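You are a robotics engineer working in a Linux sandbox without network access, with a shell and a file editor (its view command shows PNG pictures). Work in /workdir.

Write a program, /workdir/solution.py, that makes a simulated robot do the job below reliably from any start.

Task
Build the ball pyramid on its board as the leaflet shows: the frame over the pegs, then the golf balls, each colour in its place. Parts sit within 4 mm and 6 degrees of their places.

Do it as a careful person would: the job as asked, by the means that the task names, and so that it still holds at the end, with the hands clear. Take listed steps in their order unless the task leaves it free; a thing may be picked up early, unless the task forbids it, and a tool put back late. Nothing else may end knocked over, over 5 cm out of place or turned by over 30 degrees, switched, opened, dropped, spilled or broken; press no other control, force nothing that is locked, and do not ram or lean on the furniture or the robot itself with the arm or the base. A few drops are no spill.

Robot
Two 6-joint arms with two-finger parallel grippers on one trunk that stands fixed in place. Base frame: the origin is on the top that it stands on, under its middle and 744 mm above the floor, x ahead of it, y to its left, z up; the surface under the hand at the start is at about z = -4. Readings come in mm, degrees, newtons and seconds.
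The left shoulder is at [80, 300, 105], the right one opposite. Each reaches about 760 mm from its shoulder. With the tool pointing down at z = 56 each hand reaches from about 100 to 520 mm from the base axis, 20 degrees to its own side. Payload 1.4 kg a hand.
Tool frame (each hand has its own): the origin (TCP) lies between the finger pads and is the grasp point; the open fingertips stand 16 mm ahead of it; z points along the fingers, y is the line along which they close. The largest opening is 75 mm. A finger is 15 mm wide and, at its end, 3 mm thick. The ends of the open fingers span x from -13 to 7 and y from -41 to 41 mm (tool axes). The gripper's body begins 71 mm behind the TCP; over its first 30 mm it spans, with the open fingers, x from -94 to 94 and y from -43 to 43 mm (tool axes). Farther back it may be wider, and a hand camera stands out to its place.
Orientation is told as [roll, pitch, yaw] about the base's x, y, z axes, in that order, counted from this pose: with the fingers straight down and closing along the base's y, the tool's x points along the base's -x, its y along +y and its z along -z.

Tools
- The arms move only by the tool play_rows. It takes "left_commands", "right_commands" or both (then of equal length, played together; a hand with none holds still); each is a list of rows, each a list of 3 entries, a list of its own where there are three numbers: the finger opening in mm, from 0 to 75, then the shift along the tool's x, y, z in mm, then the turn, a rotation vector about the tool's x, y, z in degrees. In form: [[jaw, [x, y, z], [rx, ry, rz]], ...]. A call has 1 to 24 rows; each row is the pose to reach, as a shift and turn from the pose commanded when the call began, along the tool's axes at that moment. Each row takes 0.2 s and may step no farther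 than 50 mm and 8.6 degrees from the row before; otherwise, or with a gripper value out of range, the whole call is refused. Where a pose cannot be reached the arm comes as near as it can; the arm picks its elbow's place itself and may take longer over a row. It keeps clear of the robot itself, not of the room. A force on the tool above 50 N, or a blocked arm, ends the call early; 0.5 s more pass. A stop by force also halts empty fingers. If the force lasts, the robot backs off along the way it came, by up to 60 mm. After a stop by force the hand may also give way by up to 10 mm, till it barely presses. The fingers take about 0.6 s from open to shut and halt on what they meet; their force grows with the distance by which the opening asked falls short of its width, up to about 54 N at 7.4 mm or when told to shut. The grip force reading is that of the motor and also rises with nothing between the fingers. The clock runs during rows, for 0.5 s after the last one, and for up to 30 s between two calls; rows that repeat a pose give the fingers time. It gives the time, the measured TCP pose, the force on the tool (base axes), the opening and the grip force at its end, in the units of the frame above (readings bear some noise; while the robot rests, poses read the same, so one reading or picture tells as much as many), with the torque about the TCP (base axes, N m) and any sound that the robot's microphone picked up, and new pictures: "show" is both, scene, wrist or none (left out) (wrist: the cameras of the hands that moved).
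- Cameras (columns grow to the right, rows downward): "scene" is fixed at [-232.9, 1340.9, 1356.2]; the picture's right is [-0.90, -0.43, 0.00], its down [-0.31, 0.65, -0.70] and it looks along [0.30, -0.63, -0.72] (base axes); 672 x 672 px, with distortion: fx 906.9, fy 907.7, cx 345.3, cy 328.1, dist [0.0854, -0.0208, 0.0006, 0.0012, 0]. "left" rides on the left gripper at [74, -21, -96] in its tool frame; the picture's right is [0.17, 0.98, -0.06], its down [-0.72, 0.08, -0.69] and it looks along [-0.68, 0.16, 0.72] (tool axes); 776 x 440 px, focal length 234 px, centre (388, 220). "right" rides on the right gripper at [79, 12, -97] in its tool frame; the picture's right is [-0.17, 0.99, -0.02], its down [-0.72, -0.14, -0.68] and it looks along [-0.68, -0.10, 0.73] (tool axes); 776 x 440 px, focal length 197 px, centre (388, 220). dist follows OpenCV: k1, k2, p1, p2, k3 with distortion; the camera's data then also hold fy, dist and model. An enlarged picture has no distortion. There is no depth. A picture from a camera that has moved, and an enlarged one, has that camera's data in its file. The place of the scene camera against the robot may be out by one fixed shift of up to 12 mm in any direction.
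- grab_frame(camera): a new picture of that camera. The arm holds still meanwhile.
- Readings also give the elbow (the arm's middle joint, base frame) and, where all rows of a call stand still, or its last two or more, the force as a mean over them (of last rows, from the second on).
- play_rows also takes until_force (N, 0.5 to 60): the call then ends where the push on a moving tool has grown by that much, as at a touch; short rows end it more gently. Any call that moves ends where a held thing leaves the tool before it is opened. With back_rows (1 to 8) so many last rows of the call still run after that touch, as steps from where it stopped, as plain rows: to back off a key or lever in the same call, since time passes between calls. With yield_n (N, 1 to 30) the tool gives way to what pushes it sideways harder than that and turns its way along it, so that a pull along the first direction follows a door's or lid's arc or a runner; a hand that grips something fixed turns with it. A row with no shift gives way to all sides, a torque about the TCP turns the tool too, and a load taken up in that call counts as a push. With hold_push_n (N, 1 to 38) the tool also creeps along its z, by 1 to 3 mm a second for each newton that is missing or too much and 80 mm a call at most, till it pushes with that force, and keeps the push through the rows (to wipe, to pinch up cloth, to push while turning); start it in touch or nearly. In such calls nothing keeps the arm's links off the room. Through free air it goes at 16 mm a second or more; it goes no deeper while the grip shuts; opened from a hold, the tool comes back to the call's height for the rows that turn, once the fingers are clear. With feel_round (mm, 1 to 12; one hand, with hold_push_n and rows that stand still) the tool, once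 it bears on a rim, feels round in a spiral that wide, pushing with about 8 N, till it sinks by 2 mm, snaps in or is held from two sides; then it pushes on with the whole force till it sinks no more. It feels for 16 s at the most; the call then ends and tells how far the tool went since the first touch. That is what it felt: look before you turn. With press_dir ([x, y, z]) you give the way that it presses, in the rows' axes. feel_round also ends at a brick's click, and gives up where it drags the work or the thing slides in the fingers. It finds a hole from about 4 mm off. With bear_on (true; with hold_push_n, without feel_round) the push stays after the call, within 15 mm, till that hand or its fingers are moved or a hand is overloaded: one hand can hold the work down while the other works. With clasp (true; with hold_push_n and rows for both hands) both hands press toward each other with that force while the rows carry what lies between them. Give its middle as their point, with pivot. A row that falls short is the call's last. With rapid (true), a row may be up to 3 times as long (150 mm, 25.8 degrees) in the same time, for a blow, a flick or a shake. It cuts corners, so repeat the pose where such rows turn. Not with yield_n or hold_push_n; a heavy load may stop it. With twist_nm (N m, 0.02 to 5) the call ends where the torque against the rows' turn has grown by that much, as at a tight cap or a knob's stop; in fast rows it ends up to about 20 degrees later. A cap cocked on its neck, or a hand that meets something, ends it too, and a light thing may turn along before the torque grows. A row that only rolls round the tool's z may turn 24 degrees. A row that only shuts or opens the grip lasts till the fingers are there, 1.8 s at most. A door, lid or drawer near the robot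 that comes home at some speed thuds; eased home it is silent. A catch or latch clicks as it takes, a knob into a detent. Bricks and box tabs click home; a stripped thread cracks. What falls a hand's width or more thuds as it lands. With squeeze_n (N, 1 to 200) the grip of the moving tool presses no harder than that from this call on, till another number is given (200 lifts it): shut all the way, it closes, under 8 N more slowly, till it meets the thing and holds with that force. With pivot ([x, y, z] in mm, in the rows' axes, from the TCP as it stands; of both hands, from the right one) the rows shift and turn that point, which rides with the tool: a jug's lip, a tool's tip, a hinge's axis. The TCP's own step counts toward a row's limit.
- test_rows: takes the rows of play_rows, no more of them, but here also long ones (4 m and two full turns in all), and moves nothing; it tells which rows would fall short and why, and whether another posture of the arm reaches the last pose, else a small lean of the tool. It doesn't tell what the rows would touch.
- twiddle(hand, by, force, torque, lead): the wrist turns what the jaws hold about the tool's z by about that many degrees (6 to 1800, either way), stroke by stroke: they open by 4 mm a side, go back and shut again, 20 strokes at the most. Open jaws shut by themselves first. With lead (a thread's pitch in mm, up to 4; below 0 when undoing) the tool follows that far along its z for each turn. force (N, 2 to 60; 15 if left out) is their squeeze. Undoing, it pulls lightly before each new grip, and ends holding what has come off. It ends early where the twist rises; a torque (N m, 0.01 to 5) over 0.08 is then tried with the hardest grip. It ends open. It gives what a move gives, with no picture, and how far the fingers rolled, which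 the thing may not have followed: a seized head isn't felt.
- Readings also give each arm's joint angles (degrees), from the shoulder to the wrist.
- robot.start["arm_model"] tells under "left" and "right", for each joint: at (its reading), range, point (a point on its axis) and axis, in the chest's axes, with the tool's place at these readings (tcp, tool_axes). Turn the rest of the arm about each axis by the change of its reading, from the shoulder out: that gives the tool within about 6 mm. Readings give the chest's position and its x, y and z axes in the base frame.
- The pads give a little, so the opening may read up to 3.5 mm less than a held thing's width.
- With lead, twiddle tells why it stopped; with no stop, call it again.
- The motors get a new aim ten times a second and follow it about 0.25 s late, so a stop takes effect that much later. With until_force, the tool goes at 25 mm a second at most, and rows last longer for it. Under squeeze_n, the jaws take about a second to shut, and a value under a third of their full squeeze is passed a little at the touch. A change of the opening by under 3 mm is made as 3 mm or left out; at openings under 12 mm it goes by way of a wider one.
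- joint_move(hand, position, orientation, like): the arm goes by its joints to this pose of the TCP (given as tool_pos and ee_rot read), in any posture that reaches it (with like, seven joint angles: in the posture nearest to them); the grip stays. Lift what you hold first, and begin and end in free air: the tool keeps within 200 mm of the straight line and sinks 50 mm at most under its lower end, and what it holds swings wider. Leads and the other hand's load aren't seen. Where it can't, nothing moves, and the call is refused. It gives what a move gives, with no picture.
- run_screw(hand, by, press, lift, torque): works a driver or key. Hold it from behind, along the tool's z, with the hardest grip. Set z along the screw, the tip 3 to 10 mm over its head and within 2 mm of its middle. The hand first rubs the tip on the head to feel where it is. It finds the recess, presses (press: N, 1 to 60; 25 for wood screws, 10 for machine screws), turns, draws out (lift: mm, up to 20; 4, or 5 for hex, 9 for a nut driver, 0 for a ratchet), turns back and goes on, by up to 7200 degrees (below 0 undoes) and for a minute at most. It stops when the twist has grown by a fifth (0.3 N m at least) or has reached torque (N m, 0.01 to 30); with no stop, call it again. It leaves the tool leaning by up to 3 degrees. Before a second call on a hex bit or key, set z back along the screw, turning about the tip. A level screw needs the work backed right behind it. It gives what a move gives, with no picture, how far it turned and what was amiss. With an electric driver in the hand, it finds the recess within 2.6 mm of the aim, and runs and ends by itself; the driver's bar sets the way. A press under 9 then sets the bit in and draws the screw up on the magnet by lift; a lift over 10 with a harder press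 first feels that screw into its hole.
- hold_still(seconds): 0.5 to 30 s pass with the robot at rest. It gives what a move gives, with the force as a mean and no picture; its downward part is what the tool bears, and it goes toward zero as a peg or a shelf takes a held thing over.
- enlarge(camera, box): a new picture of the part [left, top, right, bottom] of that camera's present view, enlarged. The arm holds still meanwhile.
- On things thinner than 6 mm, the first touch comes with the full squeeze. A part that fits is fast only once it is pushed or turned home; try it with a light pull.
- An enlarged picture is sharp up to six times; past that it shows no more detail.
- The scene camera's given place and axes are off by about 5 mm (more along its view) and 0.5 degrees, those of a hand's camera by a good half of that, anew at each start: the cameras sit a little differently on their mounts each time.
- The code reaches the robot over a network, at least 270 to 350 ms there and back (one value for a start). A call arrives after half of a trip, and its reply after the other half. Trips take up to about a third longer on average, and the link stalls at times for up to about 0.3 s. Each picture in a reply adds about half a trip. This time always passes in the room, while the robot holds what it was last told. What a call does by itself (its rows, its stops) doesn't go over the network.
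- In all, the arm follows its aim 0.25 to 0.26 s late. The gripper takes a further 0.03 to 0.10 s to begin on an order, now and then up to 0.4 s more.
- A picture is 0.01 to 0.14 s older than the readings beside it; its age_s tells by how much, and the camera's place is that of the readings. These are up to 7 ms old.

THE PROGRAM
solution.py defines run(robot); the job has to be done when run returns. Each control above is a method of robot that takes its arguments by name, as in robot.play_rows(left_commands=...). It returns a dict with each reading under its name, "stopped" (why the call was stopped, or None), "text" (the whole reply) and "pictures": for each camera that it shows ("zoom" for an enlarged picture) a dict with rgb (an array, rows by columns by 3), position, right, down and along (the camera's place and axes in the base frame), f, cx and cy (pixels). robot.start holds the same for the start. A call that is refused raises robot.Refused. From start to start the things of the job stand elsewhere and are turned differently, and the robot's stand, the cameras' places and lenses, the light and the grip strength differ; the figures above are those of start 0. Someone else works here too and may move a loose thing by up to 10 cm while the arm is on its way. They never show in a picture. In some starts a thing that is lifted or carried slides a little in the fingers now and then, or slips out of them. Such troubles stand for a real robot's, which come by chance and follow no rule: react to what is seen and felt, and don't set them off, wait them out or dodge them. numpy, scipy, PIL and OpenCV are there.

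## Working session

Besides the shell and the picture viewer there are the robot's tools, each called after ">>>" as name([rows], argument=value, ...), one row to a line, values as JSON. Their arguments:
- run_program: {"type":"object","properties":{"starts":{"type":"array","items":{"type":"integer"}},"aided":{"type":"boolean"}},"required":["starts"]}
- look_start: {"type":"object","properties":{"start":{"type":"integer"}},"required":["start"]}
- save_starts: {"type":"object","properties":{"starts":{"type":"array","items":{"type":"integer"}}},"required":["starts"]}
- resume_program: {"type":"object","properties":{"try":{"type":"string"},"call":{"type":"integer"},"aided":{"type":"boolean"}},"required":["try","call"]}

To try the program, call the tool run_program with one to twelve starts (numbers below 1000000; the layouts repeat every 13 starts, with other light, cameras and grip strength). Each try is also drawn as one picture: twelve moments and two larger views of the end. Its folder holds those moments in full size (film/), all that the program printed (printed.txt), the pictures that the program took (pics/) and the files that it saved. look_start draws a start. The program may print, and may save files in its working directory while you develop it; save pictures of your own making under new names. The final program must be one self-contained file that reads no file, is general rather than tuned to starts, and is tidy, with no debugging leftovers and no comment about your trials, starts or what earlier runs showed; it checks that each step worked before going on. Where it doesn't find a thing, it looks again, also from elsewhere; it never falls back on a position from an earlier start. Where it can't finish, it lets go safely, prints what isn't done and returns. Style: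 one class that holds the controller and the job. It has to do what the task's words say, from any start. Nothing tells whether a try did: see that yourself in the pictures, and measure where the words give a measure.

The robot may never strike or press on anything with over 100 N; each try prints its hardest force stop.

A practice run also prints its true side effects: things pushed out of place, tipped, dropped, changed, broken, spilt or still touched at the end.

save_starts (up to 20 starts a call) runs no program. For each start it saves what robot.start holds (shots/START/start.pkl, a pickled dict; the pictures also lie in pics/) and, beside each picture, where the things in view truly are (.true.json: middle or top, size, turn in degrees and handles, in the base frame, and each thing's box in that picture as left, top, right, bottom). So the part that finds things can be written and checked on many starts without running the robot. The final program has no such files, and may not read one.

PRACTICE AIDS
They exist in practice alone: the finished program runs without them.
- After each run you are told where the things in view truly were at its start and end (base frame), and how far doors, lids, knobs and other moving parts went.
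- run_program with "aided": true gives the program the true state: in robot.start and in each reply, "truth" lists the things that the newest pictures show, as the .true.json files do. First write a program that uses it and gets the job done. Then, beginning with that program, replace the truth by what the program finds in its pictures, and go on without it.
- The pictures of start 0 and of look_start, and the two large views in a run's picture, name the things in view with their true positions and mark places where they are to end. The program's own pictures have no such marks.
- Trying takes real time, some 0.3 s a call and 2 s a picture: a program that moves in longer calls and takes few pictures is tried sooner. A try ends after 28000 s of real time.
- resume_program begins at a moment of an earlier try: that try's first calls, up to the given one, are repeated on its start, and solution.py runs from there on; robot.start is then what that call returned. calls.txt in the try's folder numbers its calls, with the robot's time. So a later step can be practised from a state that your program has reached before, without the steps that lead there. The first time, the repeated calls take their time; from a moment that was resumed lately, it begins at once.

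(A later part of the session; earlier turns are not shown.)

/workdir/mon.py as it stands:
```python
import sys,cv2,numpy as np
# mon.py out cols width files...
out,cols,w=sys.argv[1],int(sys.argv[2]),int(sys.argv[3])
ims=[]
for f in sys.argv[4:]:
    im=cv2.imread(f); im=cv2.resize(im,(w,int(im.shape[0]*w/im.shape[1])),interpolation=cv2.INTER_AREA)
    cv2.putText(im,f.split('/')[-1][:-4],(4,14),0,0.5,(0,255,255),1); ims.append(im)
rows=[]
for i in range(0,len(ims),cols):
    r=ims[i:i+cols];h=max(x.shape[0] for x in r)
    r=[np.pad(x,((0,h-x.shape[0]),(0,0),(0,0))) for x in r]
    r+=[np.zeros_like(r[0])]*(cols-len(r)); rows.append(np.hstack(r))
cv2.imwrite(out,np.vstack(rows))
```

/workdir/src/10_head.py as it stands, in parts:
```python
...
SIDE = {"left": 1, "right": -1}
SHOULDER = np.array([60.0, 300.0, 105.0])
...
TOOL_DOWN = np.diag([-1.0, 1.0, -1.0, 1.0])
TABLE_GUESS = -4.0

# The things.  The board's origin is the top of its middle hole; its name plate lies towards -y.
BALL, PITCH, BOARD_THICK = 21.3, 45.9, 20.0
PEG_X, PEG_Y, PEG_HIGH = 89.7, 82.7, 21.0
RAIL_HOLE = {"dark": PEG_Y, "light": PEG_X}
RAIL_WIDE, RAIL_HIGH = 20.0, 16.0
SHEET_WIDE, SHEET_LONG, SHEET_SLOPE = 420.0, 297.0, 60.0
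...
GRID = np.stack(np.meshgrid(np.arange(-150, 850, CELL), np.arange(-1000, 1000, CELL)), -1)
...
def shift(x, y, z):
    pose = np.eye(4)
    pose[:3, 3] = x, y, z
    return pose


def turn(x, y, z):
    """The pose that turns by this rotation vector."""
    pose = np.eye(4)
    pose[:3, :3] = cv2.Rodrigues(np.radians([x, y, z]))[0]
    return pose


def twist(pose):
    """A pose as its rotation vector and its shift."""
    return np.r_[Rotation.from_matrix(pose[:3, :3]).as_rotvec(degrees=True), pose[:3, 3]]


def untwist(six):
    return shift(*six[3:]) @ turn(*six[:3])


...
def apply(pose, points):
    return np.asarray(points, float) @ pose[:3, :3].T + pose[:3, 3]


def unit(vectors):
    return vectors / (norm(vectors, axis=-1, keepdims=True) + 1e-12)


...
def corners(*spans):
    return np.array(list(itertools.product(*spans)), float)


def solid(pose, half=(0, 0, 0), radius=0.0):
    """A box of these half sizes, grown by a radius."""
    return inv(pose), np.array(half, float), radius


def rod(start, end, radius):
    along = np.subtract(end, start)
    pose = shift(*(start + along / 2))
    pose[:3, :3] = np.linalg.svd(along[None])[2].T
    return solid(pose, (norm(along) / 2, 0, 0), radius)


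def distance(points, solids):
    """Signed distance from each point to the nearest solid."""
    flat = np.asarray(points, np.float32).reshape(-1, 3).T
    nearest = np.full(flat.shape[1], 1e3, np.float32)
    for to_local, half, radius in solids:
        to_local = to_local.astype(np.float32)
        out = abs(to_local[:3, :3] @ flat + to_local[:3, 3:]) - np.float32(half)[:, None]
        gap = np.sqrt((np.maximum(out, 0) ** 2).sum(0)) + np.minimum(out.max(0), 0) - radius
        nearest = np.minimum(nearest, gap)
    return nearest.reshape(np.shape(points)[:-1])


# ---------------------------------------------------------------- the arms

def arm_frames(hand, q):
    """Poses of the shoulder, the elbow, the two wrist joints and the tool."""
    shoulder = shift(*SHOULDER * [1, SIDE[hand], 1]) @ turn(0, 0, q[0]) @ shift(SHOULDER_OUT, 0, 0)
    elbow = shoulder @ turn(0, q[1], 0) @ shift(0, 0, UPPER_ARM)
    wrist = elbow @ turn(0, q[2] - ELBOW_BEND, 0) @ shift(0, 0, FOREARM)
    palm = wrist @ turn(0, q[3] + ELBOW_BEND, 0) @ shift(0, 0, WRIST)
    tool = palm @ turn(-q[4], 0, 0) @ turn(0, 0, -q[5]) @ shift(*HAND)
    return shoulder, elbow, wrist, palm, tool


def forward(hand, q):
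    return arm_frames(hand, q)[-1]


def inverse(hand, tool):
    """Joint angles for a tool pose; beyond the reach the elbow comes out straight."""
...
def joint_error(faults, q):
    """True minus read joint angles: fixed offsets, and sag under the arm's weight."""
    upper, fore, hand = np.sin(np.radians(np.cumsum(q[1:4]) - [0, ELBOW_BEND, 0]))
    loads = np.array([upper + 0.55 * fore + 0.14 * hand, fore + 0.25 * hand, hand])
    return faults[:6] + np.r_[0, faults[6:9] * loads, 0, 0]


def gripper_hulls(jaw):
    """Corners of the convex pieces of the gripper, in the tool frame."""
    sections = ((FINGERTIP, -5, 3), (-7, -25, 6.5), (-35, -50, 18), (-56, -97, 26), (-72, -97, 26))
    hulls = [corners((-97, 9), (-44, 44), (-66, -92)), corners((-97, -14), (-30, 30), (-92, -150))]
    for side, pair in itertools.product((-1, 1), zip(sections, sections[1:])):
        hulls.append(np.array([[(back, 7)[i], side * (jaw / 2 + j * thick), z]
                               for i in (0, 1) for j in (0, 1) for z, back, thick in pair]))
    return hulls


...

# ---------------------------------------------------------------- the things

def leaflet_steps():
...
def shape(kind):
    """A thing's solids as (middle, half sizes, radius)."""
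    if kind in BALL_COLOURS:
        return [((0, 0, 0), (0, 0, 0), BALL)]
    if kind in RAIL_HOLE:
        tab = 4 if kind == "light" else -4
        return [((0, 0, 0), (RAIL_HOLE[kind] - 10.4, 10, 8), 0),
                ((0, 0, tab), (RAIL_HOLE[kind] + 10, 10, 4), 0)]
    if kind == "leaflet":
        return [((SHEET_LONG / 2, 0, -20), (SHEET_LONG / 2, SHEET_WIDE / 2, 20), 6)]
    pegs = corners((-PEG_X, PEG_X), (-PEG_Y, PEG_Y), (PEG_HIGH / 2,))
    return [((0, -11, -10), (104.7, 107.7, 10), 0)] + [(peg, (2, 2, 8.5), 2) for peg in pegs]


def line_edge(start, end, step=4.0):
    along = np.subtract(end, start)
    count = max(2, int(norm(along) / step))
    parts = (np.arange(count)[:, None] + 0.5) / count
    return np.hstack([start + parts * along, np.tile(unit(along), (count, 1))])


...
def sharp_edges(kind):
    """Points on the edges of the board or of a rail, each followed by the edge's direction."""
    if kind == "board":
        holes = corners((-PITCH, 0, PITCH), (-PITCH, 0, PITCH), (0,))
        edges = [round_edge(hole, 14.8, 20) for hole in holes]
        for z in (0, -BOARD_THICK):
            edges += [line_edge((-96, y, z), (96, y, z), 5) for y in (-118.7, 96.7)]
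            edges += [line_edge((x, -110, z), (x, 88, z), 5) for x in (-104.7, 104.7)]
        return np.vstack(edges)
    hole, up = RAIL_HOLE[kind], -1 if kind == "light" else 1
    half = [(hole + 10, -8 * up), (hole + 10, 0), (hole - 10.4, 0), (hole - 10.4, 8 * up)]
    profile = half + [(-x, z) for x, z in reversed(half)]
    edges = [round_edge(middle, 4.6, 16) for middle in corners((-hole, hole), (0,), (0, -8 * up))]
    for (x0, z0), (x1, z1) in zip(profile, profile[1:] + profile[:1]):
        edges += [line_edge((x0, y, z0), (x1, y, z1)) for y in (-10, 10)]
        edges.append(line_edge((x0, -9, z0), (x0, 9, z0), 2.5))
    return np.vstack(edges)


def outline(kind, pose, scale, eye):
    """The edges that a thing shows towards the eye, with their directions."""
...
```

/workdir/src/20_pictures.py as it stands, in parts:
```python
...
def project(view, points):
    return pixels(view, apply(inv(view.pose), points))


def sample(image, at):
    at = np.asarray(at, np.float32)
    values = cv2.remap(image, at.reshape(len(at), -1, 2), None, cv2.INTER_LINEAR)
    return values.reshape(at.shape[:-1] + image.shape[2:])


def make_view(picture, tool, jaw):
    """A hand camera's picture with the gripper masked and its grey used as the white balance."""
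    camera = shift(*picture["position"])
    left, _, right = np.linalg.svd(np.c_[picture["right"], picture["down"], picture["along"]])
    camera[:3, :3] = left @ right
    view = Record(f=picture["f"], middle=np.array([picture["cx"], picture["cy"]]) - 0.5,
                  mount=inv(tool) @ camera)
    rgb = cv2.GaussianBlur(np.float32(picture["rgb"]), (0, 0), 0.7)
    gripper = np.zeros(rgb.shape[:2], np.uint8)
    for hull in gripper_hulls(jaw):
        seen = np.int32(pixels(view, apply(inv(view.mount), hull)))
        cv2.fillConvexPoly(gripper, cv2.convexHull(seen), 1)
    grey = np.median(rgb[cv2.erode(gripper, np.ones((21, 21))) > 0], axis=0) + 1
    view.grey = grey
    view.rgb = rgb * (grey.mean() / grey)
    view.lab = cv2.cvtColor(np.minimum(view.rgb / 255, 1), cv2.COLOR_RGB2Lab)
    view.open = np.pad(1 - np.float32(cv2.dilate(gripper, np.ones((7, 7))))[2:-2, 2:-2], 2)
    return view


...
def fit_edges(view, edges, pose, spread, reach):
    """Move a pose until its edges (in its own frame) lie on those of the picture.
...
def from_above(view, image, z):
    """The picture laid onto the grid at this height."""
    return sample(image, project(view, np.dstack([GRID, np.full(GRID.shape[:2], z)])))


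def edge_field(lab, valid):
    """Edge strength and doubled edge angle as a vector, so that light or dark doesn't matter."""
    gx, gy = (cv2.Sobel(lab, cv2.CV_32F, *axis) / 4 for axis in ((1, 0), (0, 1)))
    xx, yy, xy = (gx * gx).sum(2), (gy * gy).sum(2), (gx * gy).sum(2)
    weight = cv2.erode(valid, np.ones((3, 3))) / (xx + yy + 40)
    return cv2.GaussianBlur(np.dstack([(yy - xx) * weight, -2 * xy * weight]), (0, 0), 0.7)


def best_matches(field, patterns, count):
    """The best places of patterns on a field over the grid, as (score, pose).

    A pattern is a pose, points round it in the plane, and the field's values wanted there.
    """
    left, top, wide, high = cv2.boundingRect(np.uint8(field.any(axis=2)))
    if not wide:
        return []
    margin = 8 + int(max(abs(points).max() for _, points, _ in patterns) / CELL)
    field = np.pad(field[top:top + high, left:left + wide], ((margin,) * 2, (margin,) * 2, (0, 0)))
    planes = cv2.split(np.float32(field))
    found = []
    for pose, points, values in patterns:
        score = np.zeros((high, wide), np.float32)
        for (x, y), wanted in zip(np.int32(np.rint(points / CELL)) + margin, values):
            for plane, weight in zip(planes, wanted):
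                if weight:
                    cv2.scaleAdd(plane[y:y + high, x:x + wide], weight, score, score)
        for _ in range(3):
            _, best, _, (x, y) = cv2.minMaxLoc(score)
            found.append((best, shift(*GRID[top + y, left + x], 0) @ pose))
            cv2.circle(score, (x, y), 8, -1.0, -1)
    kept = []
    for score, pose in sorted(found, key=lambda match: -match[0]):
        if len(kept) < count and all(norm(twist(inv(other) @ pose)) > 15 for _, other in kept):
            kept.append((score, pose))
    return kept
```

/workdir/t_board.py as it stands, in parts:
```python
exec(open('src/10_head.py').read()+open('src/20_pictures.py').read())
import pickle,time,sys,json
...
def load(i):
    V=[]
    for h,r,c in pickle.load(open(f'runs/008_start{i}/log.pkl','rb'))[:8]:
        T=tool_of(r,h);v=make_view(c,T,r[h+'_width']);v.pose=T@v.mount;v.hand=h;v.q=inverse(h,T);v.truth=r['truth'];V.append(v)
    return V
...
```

View /workdir/v/a.png

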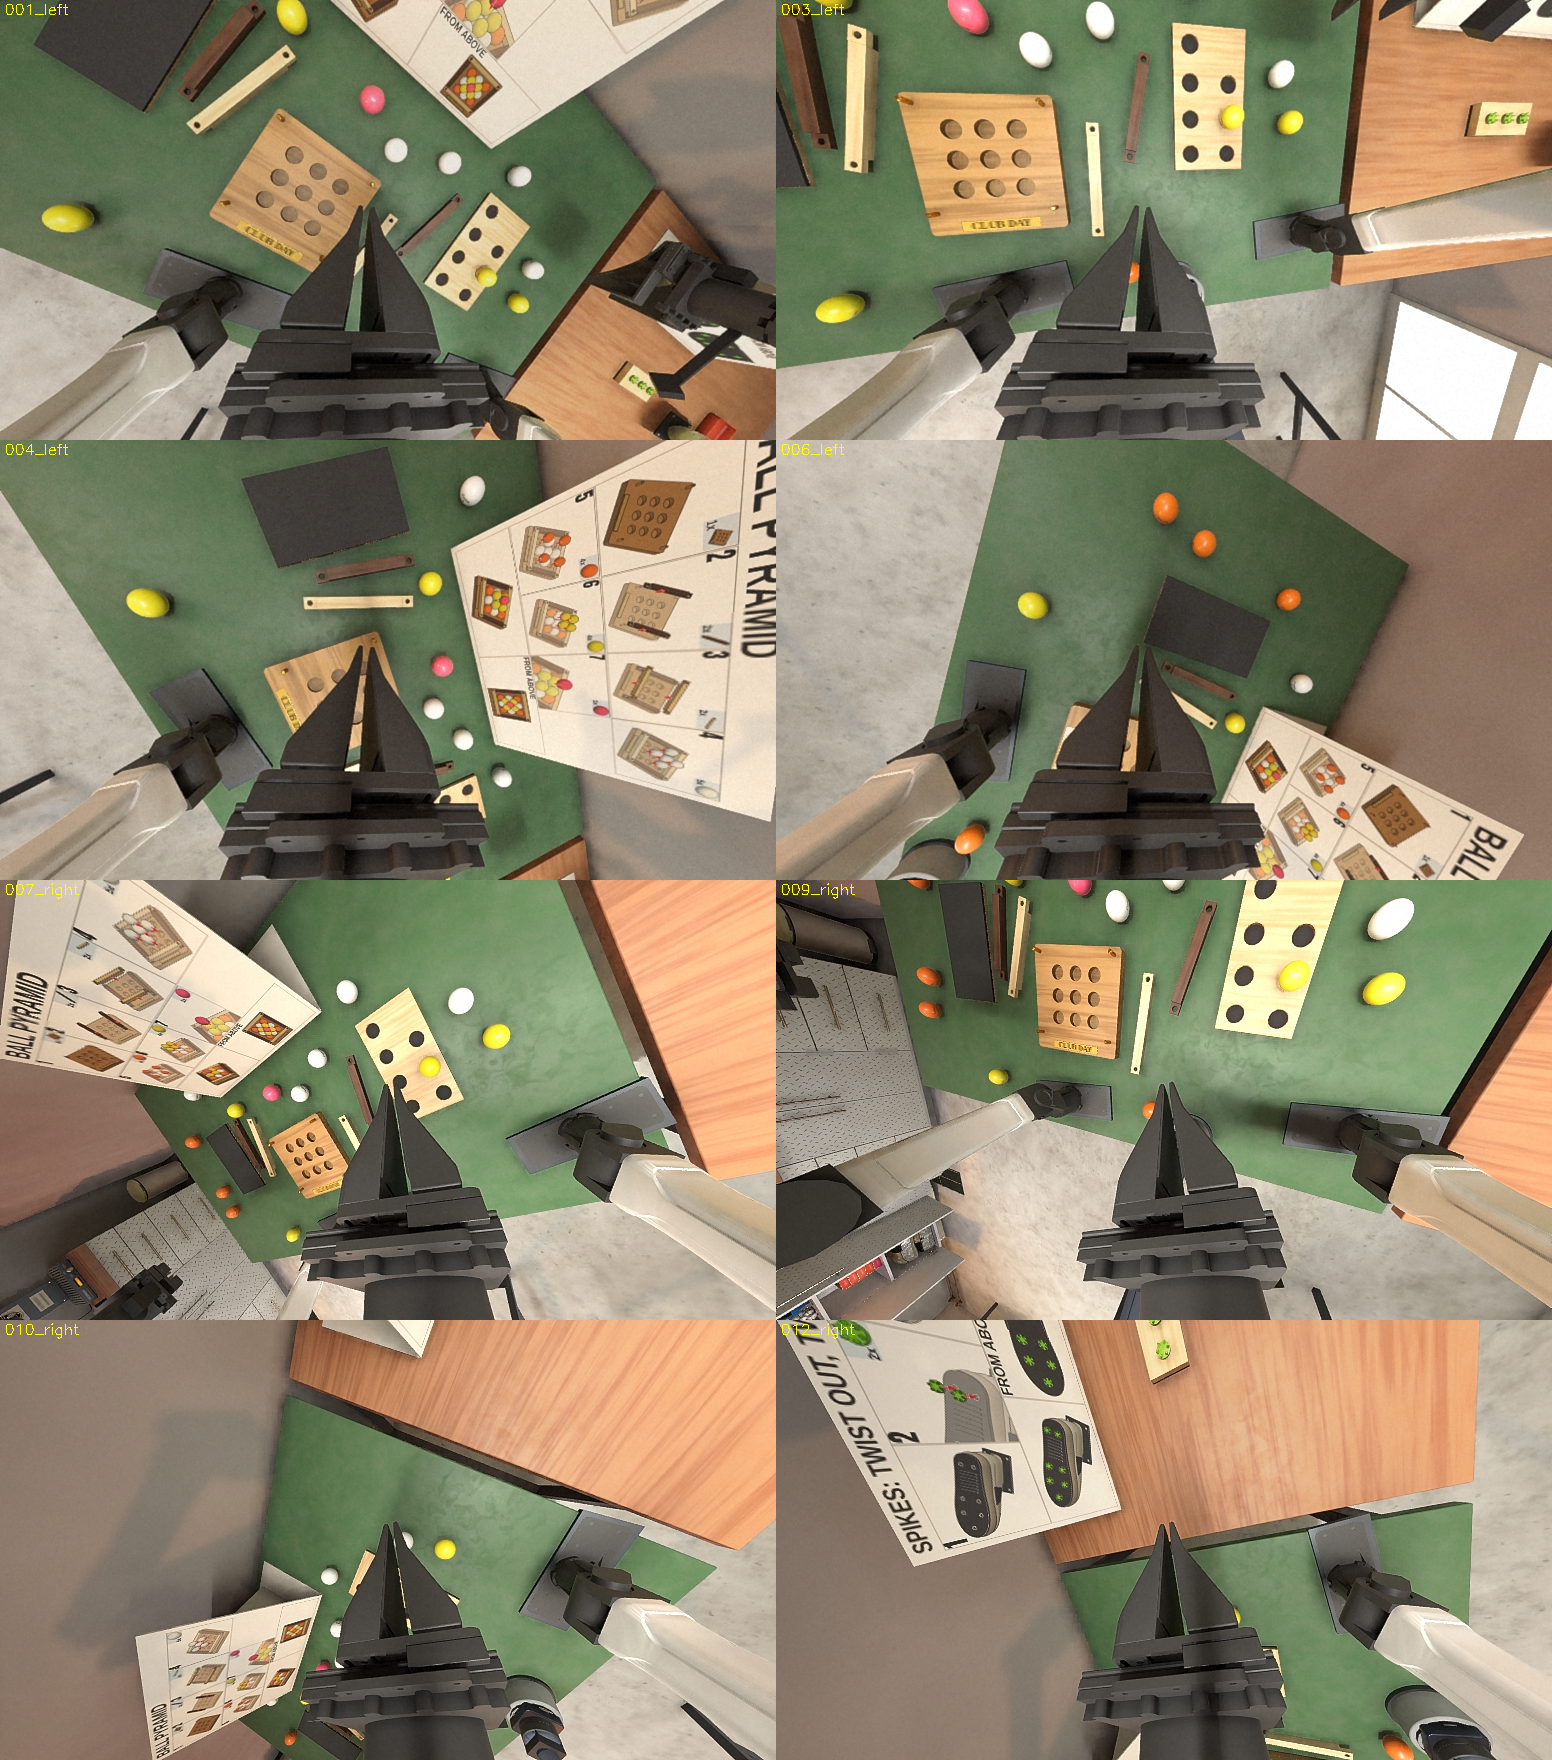

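```bash
cd /workdir && python3 - <<'E'
import pickle,json
L=pickle.load(open('runs/008_start3/log.pkl','rb'))
h,r,c=L[0]
print({k:v for k,v in c.items() if k!='rgb'})
print(r['text'][:1500])
print([k for k in r])
print(r['truth'][0])
E
cat runs/008_start3/calls.txt | cut -c1-200 | head -8; cat runs/008_start3/pics/001_left.json; grep -h "err" runs/00[345]_start4/printed.txt | cut -c1-170 | head -30
```

```text
{'position': array([328.4, 192.8, 399.7]), 'right': array([ 0.4703, -0.8363,  0.2814]), 'down': array([-0.8825, -0.4475,  0.1451]), 'along': array([ 0.0046, -0.3167, -0.9486]), 'f': 206.2, 'cx': 388.0, 'cy': 220.0, 'age_s': 0.11}
time: 5.2
left_tool_pos: [316.1, 161.7, 278.5]
left_ee_rot: [7.7, 28.7, -155.9]
left_force: [1.6, -1.0, 1.6]
left_torque: [-0.01, 0.02, 0.0]
left_width: 4.3
left_finger_force: 0.1
left_joint angles: [50.0, -11.4, 0.0, 89.6, 85.1, 114.9, -111.6]
left_elbow: [39.1, 323.9, 364.0]
right_tool_pos: [392.1, -296.4, 123.6]
right_ee_rot: [0.2, 2.4, 0.1]
right_force: [-0.6, -0.1, -0.4]
right_torque: [-0.02, 0.0, 0.02]
right_width: 74.9
right_finger_force: 0.1
right_joint angles: [0.5, 25.7, 0.0, 73.8, 82.9, 89.8, 0.4]
right_elbow: [194.0, -299.0, 343.2]
left joints allow a turn about the tool's z of: [0.0, -90.0]
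chest position: [-0.1, 0.0, 104.9]
chest axes: [[1.0, 0.0, 0.0], [0.0, 1.0, 0.0], [0.0, 0.0, 1.0]]
['stopped', 'text', 'time', 'left_tool_pos', 'left_ee_rot', 'left_force', 'left_torque', 'left_width', 'left_finger_force', 'left_joint angles', 'left_elbow', 'right_tool_pos', 'right_ee_rot', 'right_force', 'right_torque', 'right_width', 'right_finger_force', 'right_joint angles', 'right_elbow', "left joints allow a turn about the tool's z of", 'chest position', 'chest axes', 'truth']
{'name': 'pyramid board', 'centre': [280.0, 253.0, 13.0], 'size': [201.0, 207.0, 39.0], 'yaw': -97.0, 'tilt': 0, 'foot_top_z': [-7.0, 32.0]}
1 5.2 s play_rows
2 7.4 s play_rows
3 10.7 s play_rows
4 12.9 s play_rows
5 18.4 s play_rows
6 20.6 s play_rows
7 23.9 s play_rows
8 26.1 s play_rows
{"position": [328.4, 192.8, 399.7], "right": [0.4703, -0.8363, 0.2814], "down": [-0.8825, -0.4475, 0.1451], "along": [0.0046, -0.3167, -0.9486], "f": 206.2, "cx": 388.0, "cy": 220.0, "age_s": 0.11}start t 0.0 cmd [396.3 296.4 116.6] err [0. 0. 0.] rot [0. 0. 0.] F [0.2, 1.1, -0.1] q [0.4, 25.2, 0.0, 75.8, 80.0, 89.7, 0.4] 
null t 0.9 cmd [396.3 296.4 116.6] err [ 0.  -0.2  0. ] rot [0. 0. 0.] F [-0.9, 0.0, 0.8] q [0.4, 25.2, 0.0, 75.8, 80.0, 89.7, 0.4] 
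jm t 2.8 cmd [330. 150. 150.] err [ 3.1 -0.8 -1.8] rot [-0.3  0.   0. ] F [-0.2, 1.0, -0.1] q [25.3, 17.8, 0.0, 78.7, 83.4, 89.7, 25.3] 
null t 3.9 cmd [330. 150. 150.] err [ 2.5 -2.1 -1.6] rot [-0.4  0.1 -0.2] F [1.6, -0.2, 0.9] q [25.5, 17.8, 0.0, 78.7, 83.4, 89.6, 25.3] 
hold t 6.7 cmd [330. 150. 150.] err [ 2.5 -2.1 -1.6] rot [-0.4  0.1 -0.2] F [1.2, -1.0, -0.4] q [25.5, 17.8, 0.0, 78.7, 83.4, 89.6, 25.3] 
ax0+1 t 7.7 cmd [331. 150. 150.] err [ 1.  -0.9 -1.5] rot [-0.3  0.3  0. ] F [2.5, -1.7, 0.7] q [25.4, 17.8, 0.0, 78.7, 83.7, 89.6, 25.3] 
ax0+1 t 8.7 cmd [332. 150. 150.] err [-0.8 -1.4 -1.5] rot [-0.2  0.4 -0.1] F [-0.2, 0.3, -1.0] q [25.5, 17.8, 0.0, 78.7, 83.8, 89.6, 25.4] 
ax0+1 t 9.8 cmd [333. 150. 150.] err [-1.1 -1.3 -0.6] rot [-0.3  0.3 -0.1] F [-0.8, 0.8, -0.8] q [25.4, 17.8, 0.0, 78.4, 83.9, 89.6, 25.4] 
ax0+1 t 10.9 cmd [334. 150. 150.] err [-0.5 -1.2  0.7] rot [-0.4  0.   0. ] F [-1.5, 0.7, -0.5] q [25.3, 17.9, 0.0, 78.0, 83.9, 89.6, 25.3] 
ax0+1 t 11.9 cmd [335. 150. 150.] err [-1.8 -1.5  0.8] rot [-0.4  0.   0. ] F [-2.3, 1.1, -1.6] q [25.3, 17.9, 0.0, 78.0, 83.9, 89.6, 25.3] 
ax0+1 t 12.9 cmd [336. 150. 150.] err [-1.  -1.4  0.2] rot [-0.4  0.   0. ] F [-2.5, -0.2, -0.6] q [25.2, 18.2, 0.0, 77.7, 84.0, 89.6, 25.2] 
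ax0+1 t 14.0 cmd [337. 150. 150.] err [-1.1 -1.7  0.7] rot [-0.4  0.  -0.1] F [-1.9, 0.4, -1.0] q [25.2, 18.6, 0.0, 77.1, 84.2, 89.6, 25.1] 
ax0+1 t 15.0 cmd [338. 150. 150.] err [-1.2 -1.7  1.1] rot [-0.4  0.   0. ] F [-1.8, 0.2, -1.0] q [25.1, 18.7, 0.0, 76.8, 84.3, 89.6, 25.1] 
ax0-1 t 16.0 cmd [337. 150. 150.] err [-0.4 -1.7  1.2] rot [-0.4  0.  -0.1] F [-1.3, 0.1, -0.4] q [25.1, 18.7, 0.0, 76.8, 84.4, 89.6, 25.1] 
ax0-1 t 17.0 cmd [336. 150. 150.] err [ 0.4 -2.   1.2] rot [-0.4  0.  -0.1] F [0.0, -0.5, 0.3] q [25.2, 18.7, 0.0, 76.8, 84.3, 89.6, 25.1] 
ax0-1 t 18.0 cmd [335. 150. 150.] err [ 0.1 -1.  -0.8] rot [-0.2  0.4 -0.1] F [2.1, -1.3, 0.9] q [25.2, 18.6, 0.0, 77.4, 84.2, 89.6, 25.1] 
ax0-1 t 19.1 cmd [334. 150. 150.] err [ 0.1 -1.1 -0.6] rot [-0.2  0.4 -0.1] F [1.3, -0.6, 0.5] q [25.2, 18.4, 0.0, 77.6, 84.2, 89.6, 25.1] 
ax0-1 t 20.1 cmd [333. 150. 150.] err [-0.2 -0.8 -0.3] rot [-0.2  0.4 -0.2] F [2.4, -1.0, 1.7] q [25.3, 18.1, 0.0, 78.0, 84.2, 89.6, 25.2] 
ax0-1 t 21.1 cmd [332. 150. 150.] err [ 0.4 -1.3  0. ] rot [-0.2  0.4 -0.1] F [1.7, -0.5, 1.4] q [25.4, 18.0, 0.0, 78.0, 84.2, 89.6, 25.3] 
ax0-1 t 22.2 cmd [331. 150. 150.] err [ 1.5 -1.2 -0.1] rot [-0.2  0.4 -0.1] F [2.5, -1.1, 1.0] q [25.4, 18.0, 0.0, 78.0, 84.2, 89.6, 25.3] 
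ax0-1 t 23.3 cmd [330. 150. 150.] err [0.4 0.  0.3] rot [-0.2  0.4 -0.1] F [1.6, 0.1, 0.3] q [25.4, 17.6, 0.0, 78.5, 84.2, 89.6, 25.2] 
ax1+1 t 24.3 cmd [330. 151. 150.] err [ 0.  -0.8 -0.7] rot [-0.1  0.6 -0.1] F [1.8, -0.4, 0.2] q [25.3, 17.6, 0.0, 78.8, 84.1, 89.6, 25.2] 
ax1+1 t 25.3 cmd [330. 152. 150.] err [-0.2 -1.3 -0.8] rot [-0.1  0.6  0. ] F [1.3, -0.3, -0.2] q [25.3, 17.4, 0.0, 79.0, 84.0, 89.6, 25.2] 
ax1+1 t 26.4 cmd [330. 153. 150.] err [-1.5 -1.8 -0.7] rot [-0.1  0.6 -0.1] F [-1.4, 1.1, -1.3] q [25.3, 17.2, 0.0, 79.3, 84.0, 89.6, 25.2] 
ax1+1 t 27.4 cmd [330. 154. 150.] err [-1.2 -2.2 -0.2] rot [-0.2  0.5  0. ] F [2.0, -1.2, 0.0] q [25.2, 17.1, 0.0, 79.4, 83.9, 89.6, 25.1] 
ax1+1 t 28.5 cmd [330. 155. 150.] err [-1.3 -1.7 -1.1] rot [-0.2  0.5  0. ] F [2.3, -1.8, 0.9] q [25.0, 16.9, 0.0, 79.8, 83.7, 89.6, 24.9] 
ax1+1 t 29.5 cmd [330. 156. 150.] err [-1.1 -2.  -1.1] rot [-0.1  0.6  0. ] F [1.5, -1.2, 0.4] q [24.8, 16.9, 0.0, 79.7, 83.8, 89.6, 24.8] 
ax1+1 t 30.5 cmd [330. 157. 150.] err [-0.6 -2.4 -1.5] rot [-0.1  0.6  0. ] F [1.1, -1.1, 0.7] q [24.7, 16.9, 0.0, 79.7, 83.8, 89.6, 24.7] 
ax1+1 t 31.6 cmd [330. 158. 150.] err [-0.2 -2.3 -1.1] rot [-0.1  0.6  0. ] F [1.2, -1.4, 0.6] q [24.5, 16.9, 0.0, 79.7, 83.8, 89.6, 24.5] 
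ax1-1 t 32.6 cmd [330. 157. 150.] err [-0.4 -1.8 -1.2] rot [-0.1  0.6 -0.1] F [0.8, 0.0, 0.0] q [24.6, 16.9, 0.0, 79.7, 83.8, 89.6, 24.6] 
```

```bash
cd /workdir && ls src
```

```text
10_head.py
20_pictures.py
```

```bash
cd /workdir && python3 - <<'E'
s=open('src/10_head.py').read()
s=s.replace('''    return nearest.reshape(np.shape(points)[:-1])

''','''    return nearest.reshape(np.shape(points)[:-1])


def hidden(eye, points, solids):
    """Which points have one of the solids between them and the eye."""
    blocked = np.zeros(len(points), bool)
    way, length = unit(eye - points), norm(eye - points, axis=1)
    for to_local, half, radius in solids:
        start, along = apply(to_local, points), way @ to_local[:3, :3].T + 1e-9
        if half.any():
            walls = (np.array([[[-1]], [[1]]]) * (half + radius - 0.3) - start) / along
            blocked |= np.minimum(walls.max(0).min(1), length) > np.maximum(walls.min(0).max(1), 0)
        else:
            closest = np.clip(-(start * along).sum(1), 0, length)[:, None]
            blocked |= norm(start + closest * along, axis=1) < radius - 0.3
    return blocked

''')
s=s.replace('''def gripper_hulls(jaw):''','''def true_tool(hand, faults, q):
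    return forward(hand, q + joint_error(faults, q))


def true_camera(view, faults):
    return true_tool(view.hand, faults, view.q) @ view.mount @ untwist(faults[9:])


def gripper_hulls(jaw):''')
open('src/10_head.py','w').write(s)
s=open('src/20_pictures.py').read()
s=s.replace("    view.grey = grey\n","")
open('src/20_pictures.py','w').write(s)
E
python3 mon.py v/a.png 2 672 runs/008_start{4,5,9,11}/pics/013_zoom.png
```

```text
(no output)
```

View /workdir/v/a.png

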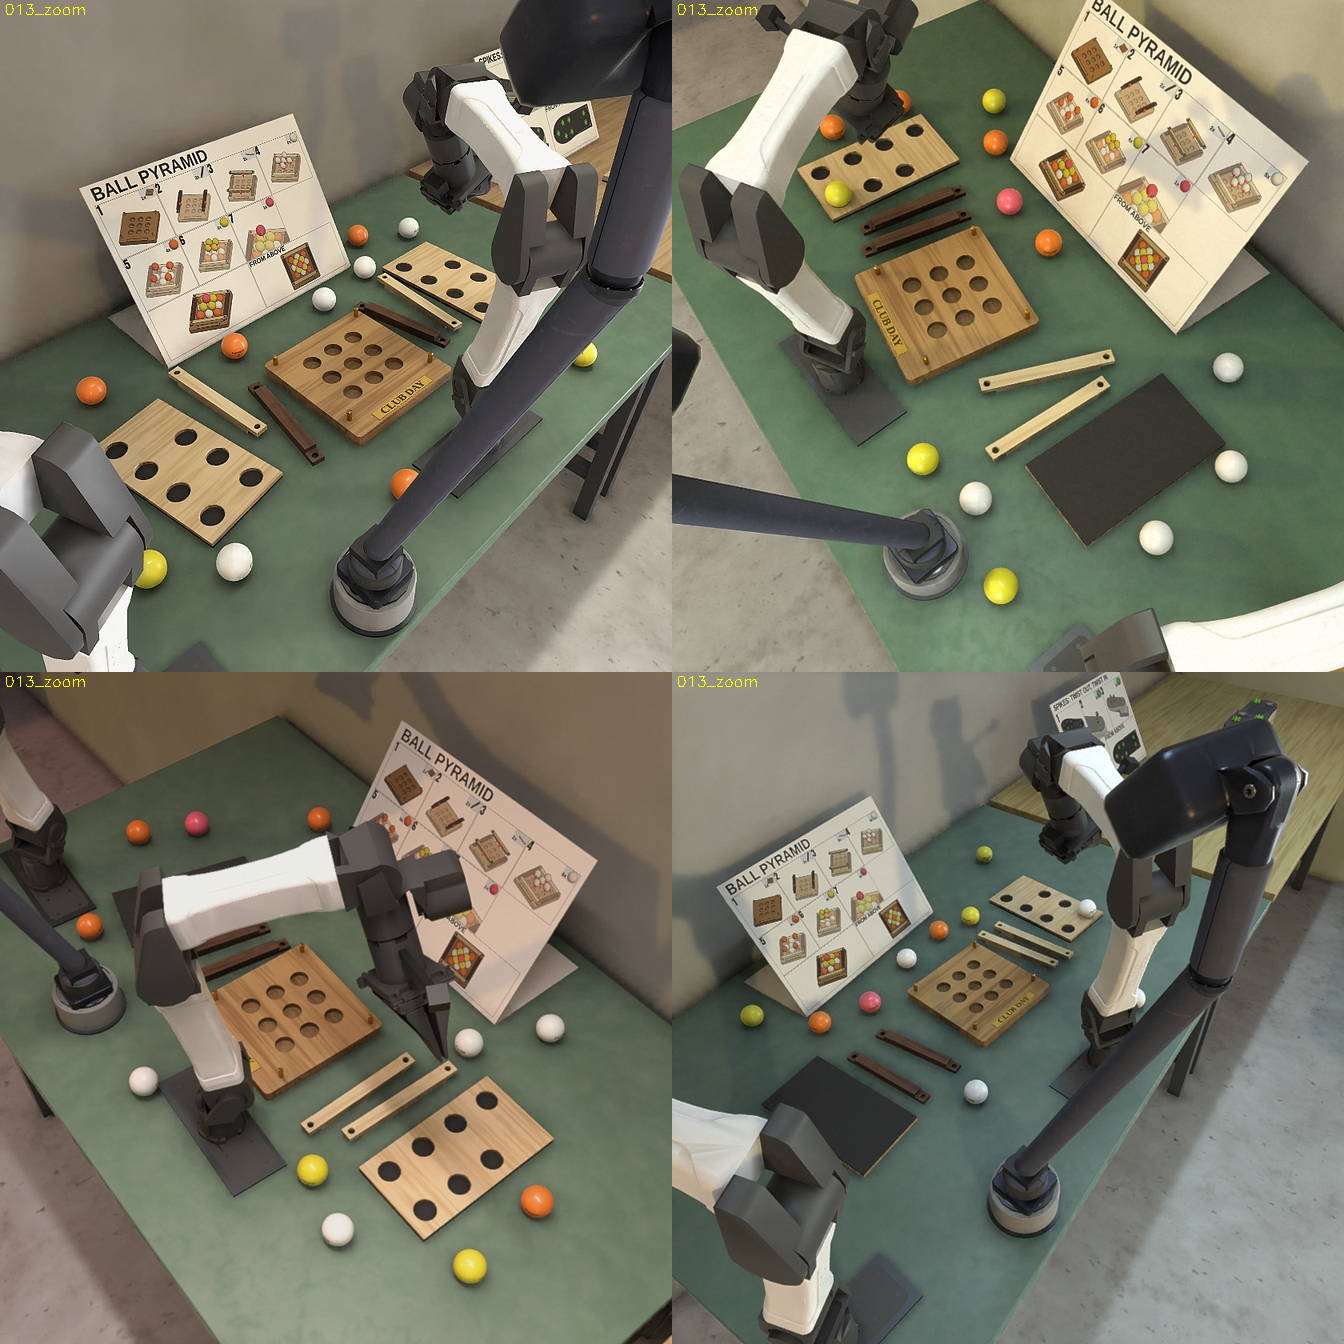

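```bash
cd /workdir && cat > build.sh <<'E'
#!/bin/sh
# build.sh [extra files appended, e.g. dev.py]
cat src/*.py "$@" > solution.py
E
chmod +x build.sh
python3 - <<'E'
s=open('src/10_head.py').read()
s=s.replace('''TABLE_GUESS = -4.0
''','''TABLE_GUESS = -4.0

# An arm's faults: six joint offsets, the sag of three joints, the turn and shift of its camera.
FAULT_MEAN = np.r_[np.zeros(6), 0.5, 0.5, 0.3, np.zeros(6)]
FAULT_SPREAD = np.repeat([1.2, 2.0, 0.5, 0.3, 2.5], 3)
''')
s=s.replace('''# ---------------------------------------------------------------- the things
''','''def arm_solids(hand, q):
    """An arm's foot plate, column, upper arm, forearm, wrist and hand."""
    shoulder, elbow, wrist, palm, tool = (frame[:3, 3] for frame in arm_frames(hand, q))
    foot = SHOULDER * [1, SIDE[hand], 0]
    return [solid(shift(*foot), (38, 102, 14)), rod(foot, shoulder, 42), rod(shoulder, elbow, 42),
            rod(elbow, wrist, 55), rod(wrist, palm, 60), rod(palm, (palm + 2 * tool) / 3, 80)]


def mast_solids():
    return [rod(np.zeros(3), (0, 0, 45), 52), rod(np.zeros(3), (-153, 0, 541), 28),
            solid(shift(-100, 0, 640), radius=90)]


# ---------------------------------------------------------------- the things
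''')
s=s.replace('''def line_edge(''','''def solids_of(things, scale):
    return [solid(thing.pose @ shift(*np.multiply(middle, scale)), np.multiply(half, scale),
                  radius * scale) for thing in things for middle, half, radius in shape(thing.kind)]


def line_edge(''')
s=s.replace('''    hole, up = RAIL_HOLE[kind], -1''','''    if kind == "leaflet":
        sheet = corners((0, SHEET_LONG), (-SHEET_WIDE / 2, SHEET_WIDE / 2), (0,))[[0, 1, 3, 2, 0]]
        return np.vstack([line_edge(start, end, 10) for start, end in zip(sheet, sheet[1:])])
    hole, up = RAIL_HOLE[kind], -1''')
s=s.replace("edges of the board or of a rail, each","edges of an angular thing, each")
open('src/10_head.py','w').write(s)
s=open('src/20_pictures.py').read()
s=s.replace("def make_view(picture, tool, jaw):","def make_view(picture, hand, q, jaw):")
s=s.replace("mount=inv(tool) @ camera)","hand=hand, q=q, mount=inv(forward(hand, q)) @ camera)")
open('src/20_pictures.py','w').write(s)
E
cat > src/30_moving.py <<'E'
class PyramidBuilder:
    """Controls both arms and builds the pyramid."""

    def __init__(self, robot):
        self.robot = robot
        self.arms = {hand: Record(hand=hand, faults=FAULT_MEAN, held=None) for hand in SIDE}
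        self.take_readings(robot.start)
        for hand, arm in self.arms.items():
            arm.aim, arm.jaw = arm.q, arm.width
            arm.mount = make_view(robot.start["pictures"][hand], hand, arm.q, arm.width).mount
        self.scale, self.table = 1.0, TABLE_GUESS
        self.board = None
        self.things = []
        self.sightings = []

    # ------------------------------------------------------------ moving

    def take_readings(self, reply):
        for hand, arm in self.arms.items():
            tool = shift(*reply[f"{hand}_tool_pos"])
            tool[:3, :3] = Rotation.from_euler("xyz", reply[f"{hand}_ee_rot"], True).as_matrix()
            arm.q = inverse(hand, tool @ TOOL_DOWN)
            arm.width = reply[f"{hand}_width"]

    def tool(self, arm, q=None):
        """Where the tool truly is, now or at these joint readings."""
        return true_tool(arm.hand, arm.faults, arm.q if q is None else q)

    def posture(self, arm, tool):
        """The joint readings at which the tool truly has this pose."""
        q = inverse(arm.hand, tool)
        return q - joint_error(arm.faults, q - joint_error(arm.faults, q))

    def send(self, arm, postures, **options):
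        """Play these postures as the rows of one call."""
        origin = inv(forward(arm.hand, arm.aim))
        steps = [twist(origin @ forward(arm.hand, q)).tolist() for q in postures]
        rows = [[float(np.clip(arm.jaw, 0, 75)), step[3:], step[:3]] for step in steps]
        reply = self.robot.play_rows(**{f"{arm.hand}_commands": rows}, **options)
        self.take_readings(reply)
        arm.aim = postures[-1]
        return reply

    def move(self, arm, postures, pace=1.0, **options):
        """Go through these postures, easing in and out.  False if the arm was stopped."""
        knots = np.array([arm.aim, *postures])
        fine = np.vstack([np.linspace(a, b, 2 + int(abs(b - a).max()))
                          for a, b in zip(knots, knots[1:])])
        poses = [forward(arm.hand, q) for q in fine]
        steps = np.array([twist(inv(a) @ b) for a, b in zip(poses, poses[1:])]).reshape(-1, 2, 3)
        rows = np.r_[0, np.cumsum((norm(steps, axis=2) / [7.5, 42]).max(1) / pace + 1e-6)]
        calls = int(np.ceil(rows[-1] / 22))
        count = int(np.ceil(rows[-1] / calls)) + 2
        speeds = np.minimum(3, np.minimum(1 + np.arange(count), count - np.arange(count)))
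        for call in range(calls):
            at = (call + np.cumsum(speeds) / speeds.sum()) * rows[-1] / calls
            stretch = np.transpose([np.interp(at, rows, joint) for joint in fine.T])
            if self.send(arm, stretch, **options)["stopped"]:
                return False
        return True

E
cat > src/40_seeing.py <<'E'
    # ------------------------------------------------------------ seeing

    def look(self, arm):
        picture = self.send(arm, [arm.aim], show="wrist")["pictures"][arm.hand]
        return self.view_of(arm, picture)

    def view_of(self, arm, picture):
        view = make_view(picture, arm.hand, arm.q, arm.width)
        view.pose = true_camera(view, arm.faults)
        view.robot = self.robot_solids(arm) + arm_solids(arm.hand, arm.q)[:3]
        return view

    def robot_solids(self, arm):
        other = next(other for other in self.arms.values() if other is not arm)
        return mast_solids() + arm_solids(other.hand, other.q)

    def in_sight(self, view, points, things):
        """Which points the view shows, past the robot and these things."""
        shown = sample(view.open, project(view, points)) > 0.99
        screens = view.robot + solids_of(things, self.scale)
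        shown[shown] = ~hidden(view.pose[:3, 3], points[shown], screens)
        return shown

    def fit(self, view, group, others, spread, reach):
        """Fit a rigid group of things to a view.  The result's pose is that of the first one."""
        pose = group[0].pose
        edges = np.vstack([outline(thing.kind, thing.pose, self.scale, view.pose[:3, 3])
                           for thing in group])
        shown = self.in_sight(view, edges[:, :3], group + others)
        if shown.sum() < 12:
            return Record(pose=pose, support=0.0, shown=0)
        edges = np.c_[apply(inv(pose), edges[shown, :3]), edges[shown, 3:] @ pose[:3, :3]]
        return Record(**vars(fit_edges(view, edges, pose, spread, reach)), shown=len(edges))

    def fit_bare_board(self, view, pose):
        for reach in (8, 4):
            fit = self.fit(view, [Record(kind="board", pose=pose)], [], (5, 5, 5, 30, 30, 30), reach)
            pose = fit.pose
        fit.support *= min(1.0, fit.shown / 250)
        return fit

    def search_board(self, view):
        """The best fit of the bare board anywhere in a view."""
        eye, top = view.pose[:3, 3], self.table + self.scale * BOARD_THICK
        valid = (from_above(view, view.open, top) > 0.99) & (norm(GRID - eye[:2], axis=2) < 480)
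        patterns = []
        for scale, yaw in itertools.product((0.94, 1, 1.06), range(0, 360, 5)):
            pose = shift(0, 0, top) @ turn(0, 0, yaw)
            edges = outline("board", pose, scale * self.scale, eye)
            patterns.append(edge_pattern(pose, edges[edges[:, 2] > top - 1][::3]))
        field = edge_field(from_above(view, view.lab, top), np.float32(valid))
        fits = [self.fit_bare_board(view, pose) for _, pose in best_matches(field, patterns, 5)]
        return max(fits, key=lambda fit: fit.support, default=Record(support=0.0))

    def note_board(self, view, fit):
        """Keep a sighting of the board, free of scale, for the calibration."""
        seen = inv(view.pose) @ fit.pose
        seen[:3, 3] /= self.scale
        doubt = fit.doubt + np.diag([0.1, 0.1, 0.1, 0.6, 0.6, 0.6]) ** 2
        self.sightings.append((view, seen, inv(np.linalg.cholesky(doubt))))

    def calibrate(self):
        """Solve for the arms' faults, the scale, the table's height and the board's place.

        Returns how badly each sighting fits, in standard deviations.
        """
        def adopt(x):
            for arm, part in zip(self.arms.values(), x[:30].reshape(2, 15)):
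                arm.faults = FAULT_MEAN + FAULT_SPREAD * part
            self.scale, self.table = 1 + 0.05 * x[30], TABLE_GUESS + 4 * x[31]
            top = self.table + self.scale * BOARD_THICK
            self.board.pose = shift(*place[3:5] + 5 * x[32:34], top) @ turn(0, 0, place[2] + x[34])
            errors = []
            for view, seen, weigh in self.sightings:
                camera = true_camera(view, self.arms[view.hand].faults)
                board = camera @ shift(*(self.scale - 1) * seen[:3, 3]) @ seen
                errors.append(weigh @ twist(inv(self.board.pose) @ board))
            return np.array(errors)

        def misfit(x):
            errors = adopt(x)
            size = (errors ** 2).sum(1, keepdims=True) / 30 + 1e-9
            return np.r_[(errors * np.sqrt(np.log1p(size) / size)).ravel(), x[:32]]

        place = twist(self.board.pose)
        best = least_squares(misfit, np.zeros(35), ftol=1e-4, max_nfev=40).x
        return np.sqrt((adopt(best) ** 2).mean(1))

E
python3 - <<'E'
s=open('/workdir/src/20_pictures.py').read()
s=s.replace('''def best_matches(''','''def edge_pattern(pose, edges):
    x, y = edges[:, 3], edges[:, 4]
    return pose, edges[:, :2], np.c_[x * x - y * y, 2 * x * y] / len(edges)


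def best_matches(''')
open('/workdir/src/20_pictures.py','w').write(s)
E
cat > t_lib.py <<'E'
import glob
exec(''.join(open(f).read() for f in sorted(glob.glob('src/*.py'))))
import pickle,time,sys,json
np.set_printoptions(precision=2,suppress=True,linewidth=200)
SC=[0.999,0.98,0.954,0.961,1.077,1.029,0.949,1.045,1.007,0.989,0.94,0.931,0.984]
def truth(i):
    T={}
    for k in (i%13,i%13+13):
      for f in glob.glob(f'shots/{k}/pics/*.true.json'):
        for t in json.load(open(f))['things']: T[(t['name'],tuple(t['centre']))]=t
    return list(T.values())
def load8(i):
    b=PyramidBuilder(Record(start=pickle.load(open(f'shots/{i}/start.pkl','rb'))));V=[]
    for h,r,c in pickle.load(open(f'runs/008_start{i}/log.pkl','rb'))[:8]:
        b.take_readings(r);V.append(b.view_of(b.arms[h],c))
    return b,V
E
cat > t_cal.py <<'E'
from t_lib import *
out={}
for i in range(1,13):
    b,V=load8(i);t0=time.time()
    F=[(v,b.search_board(v)) for v in V]
    v,f=max(F,key=lambda x:x[1].support);b.board=Record(kind='board',pose=f.pose)
    for v,f in F:
        if f.support>.85 and norm(twist(inv(b.board.pose)@f.pose)/[15,15,15,80,80,80])<1: b.note_board(v,f)
    t1=time.time();e=b.calibrate()
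    tb=[t for t in truth(i) if 'board' in t['name']][0]
    print(i,np.array([f.support for v,f in F]),e,'s %.3f %.3f'%(b.scale,SC[i]),'z %.1f'%b.table,tb['foot_top_z'][0],apply(b.board.pose,[0,-11*b.scale,0])[:2]-tb['centre'][:2],'%.1f'%(twist(b.board.pose)[2]-tb['yaw']),'%.1f %.1f'%(t1-t0,time.time()-t1))
    out[i]=(b.scale,b.table,b.board.pose,{h:a.faults for h,a in b.arms.items()})
pickle.dump(out,open('v/cal8.pkl','wb'))
E
python3 t_cal.py
```

```text
1 [0.99 0.96 0.38 0.41 1.   0.96 0.42 0.32] [1.   1.1  0.2  0.44] s 0.976 0.980 z -2.6 -4.0 [-1.24  0.85] 0.1 8.3 0.2
2 [1.   1.   0.55 0.49 1.   0.99 0.45 0.47] [0.37 0.55 0.68 1.22] s 0.953 0.954 z -7.9 -7.0 [ 5.66 -5.78] -1.8 8.0 0.2
3 [1.   0.99 0.6  0.47 0.99 1.   0.35 0.5 ] [0.28 0.3  0.83 1.1 ] s 0.959 0.961 z -6.0 -7.0 [-20.5    7.33] 2.7 8.2 0.2
4 [0.98 0.99 0.38 0.3  1.   0.99 0.79 0.46] [1.02 0.79 0.4  0.33] s 1.077 1.077 z -3.8 -4.0 [ 2.38 -2.48] -0.1 8.0 0.2
5 [1.   1.   0.93 0.39 0.35 0.99 0.48 0.5 ] [0.83 0.89 1.09 0.18] s 1.030 1.029 z -5.8 -4.0 [ 4.03 -1.94] -1.3 8.1 0.2
6 [1.   1.   0.29 0.29 1.   0.97 0.78 0.44] [0.75 1.26 0.46 0.27] s 0.954 0.949 z -5.7 -6.0 [-3.86 -2.25] -0.7 8.1 0.2
7 [1.   0.96 0.46 0.44 0.58 1.   0.41 0.48] [0.43 0.42 0.22] s 1.049 1.045 z -6.4 -5.0 [-20.79   3.92] 1.7 8.0 0.2
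8 [1.   0.99 0.42 0.31 1.   0.92 0.75 0.44] [1.82 1.42 0.44 0.65] s 0.999 1.007 z -5.5 -10.0 [-9.56  1.43] 1.3 8.2 0.2
9 [0.99 1.   0.27 0.44 1.   1.   0.44 0.45] [0.85 1.2  0.65 0.41] s 0.994 0.989 z -5.8 -4.0 [-8.08 -5.06] -1.5 8.1 0.2
10 [1.   1.   0.49 0.48 0.99 1.   0.45 0.52] [0.47 0.63 1.39 1.97] s 0.942 0.940 z -2.8 -2.0 [ 0.51 -6.46] -3.0 8.4 0.2
11 [0.99 0.99 0.48 0.39 1.   0.98 0.89 0.39] [1.01 0.9  0.47 0.47 0.71] s 0.931 0.931 z -3.0 -4.0 [-12.41  -3.98] -0.4 8.3 0.2
12 [1.   1.   0.82 0.46 0.43 0.99 0.49 0.52] [0.28 0.29 0.11] s 0.983 0.984 z -4.6 -6.0 [-6.56 -0.26] -0.2 8.9 0.2
```

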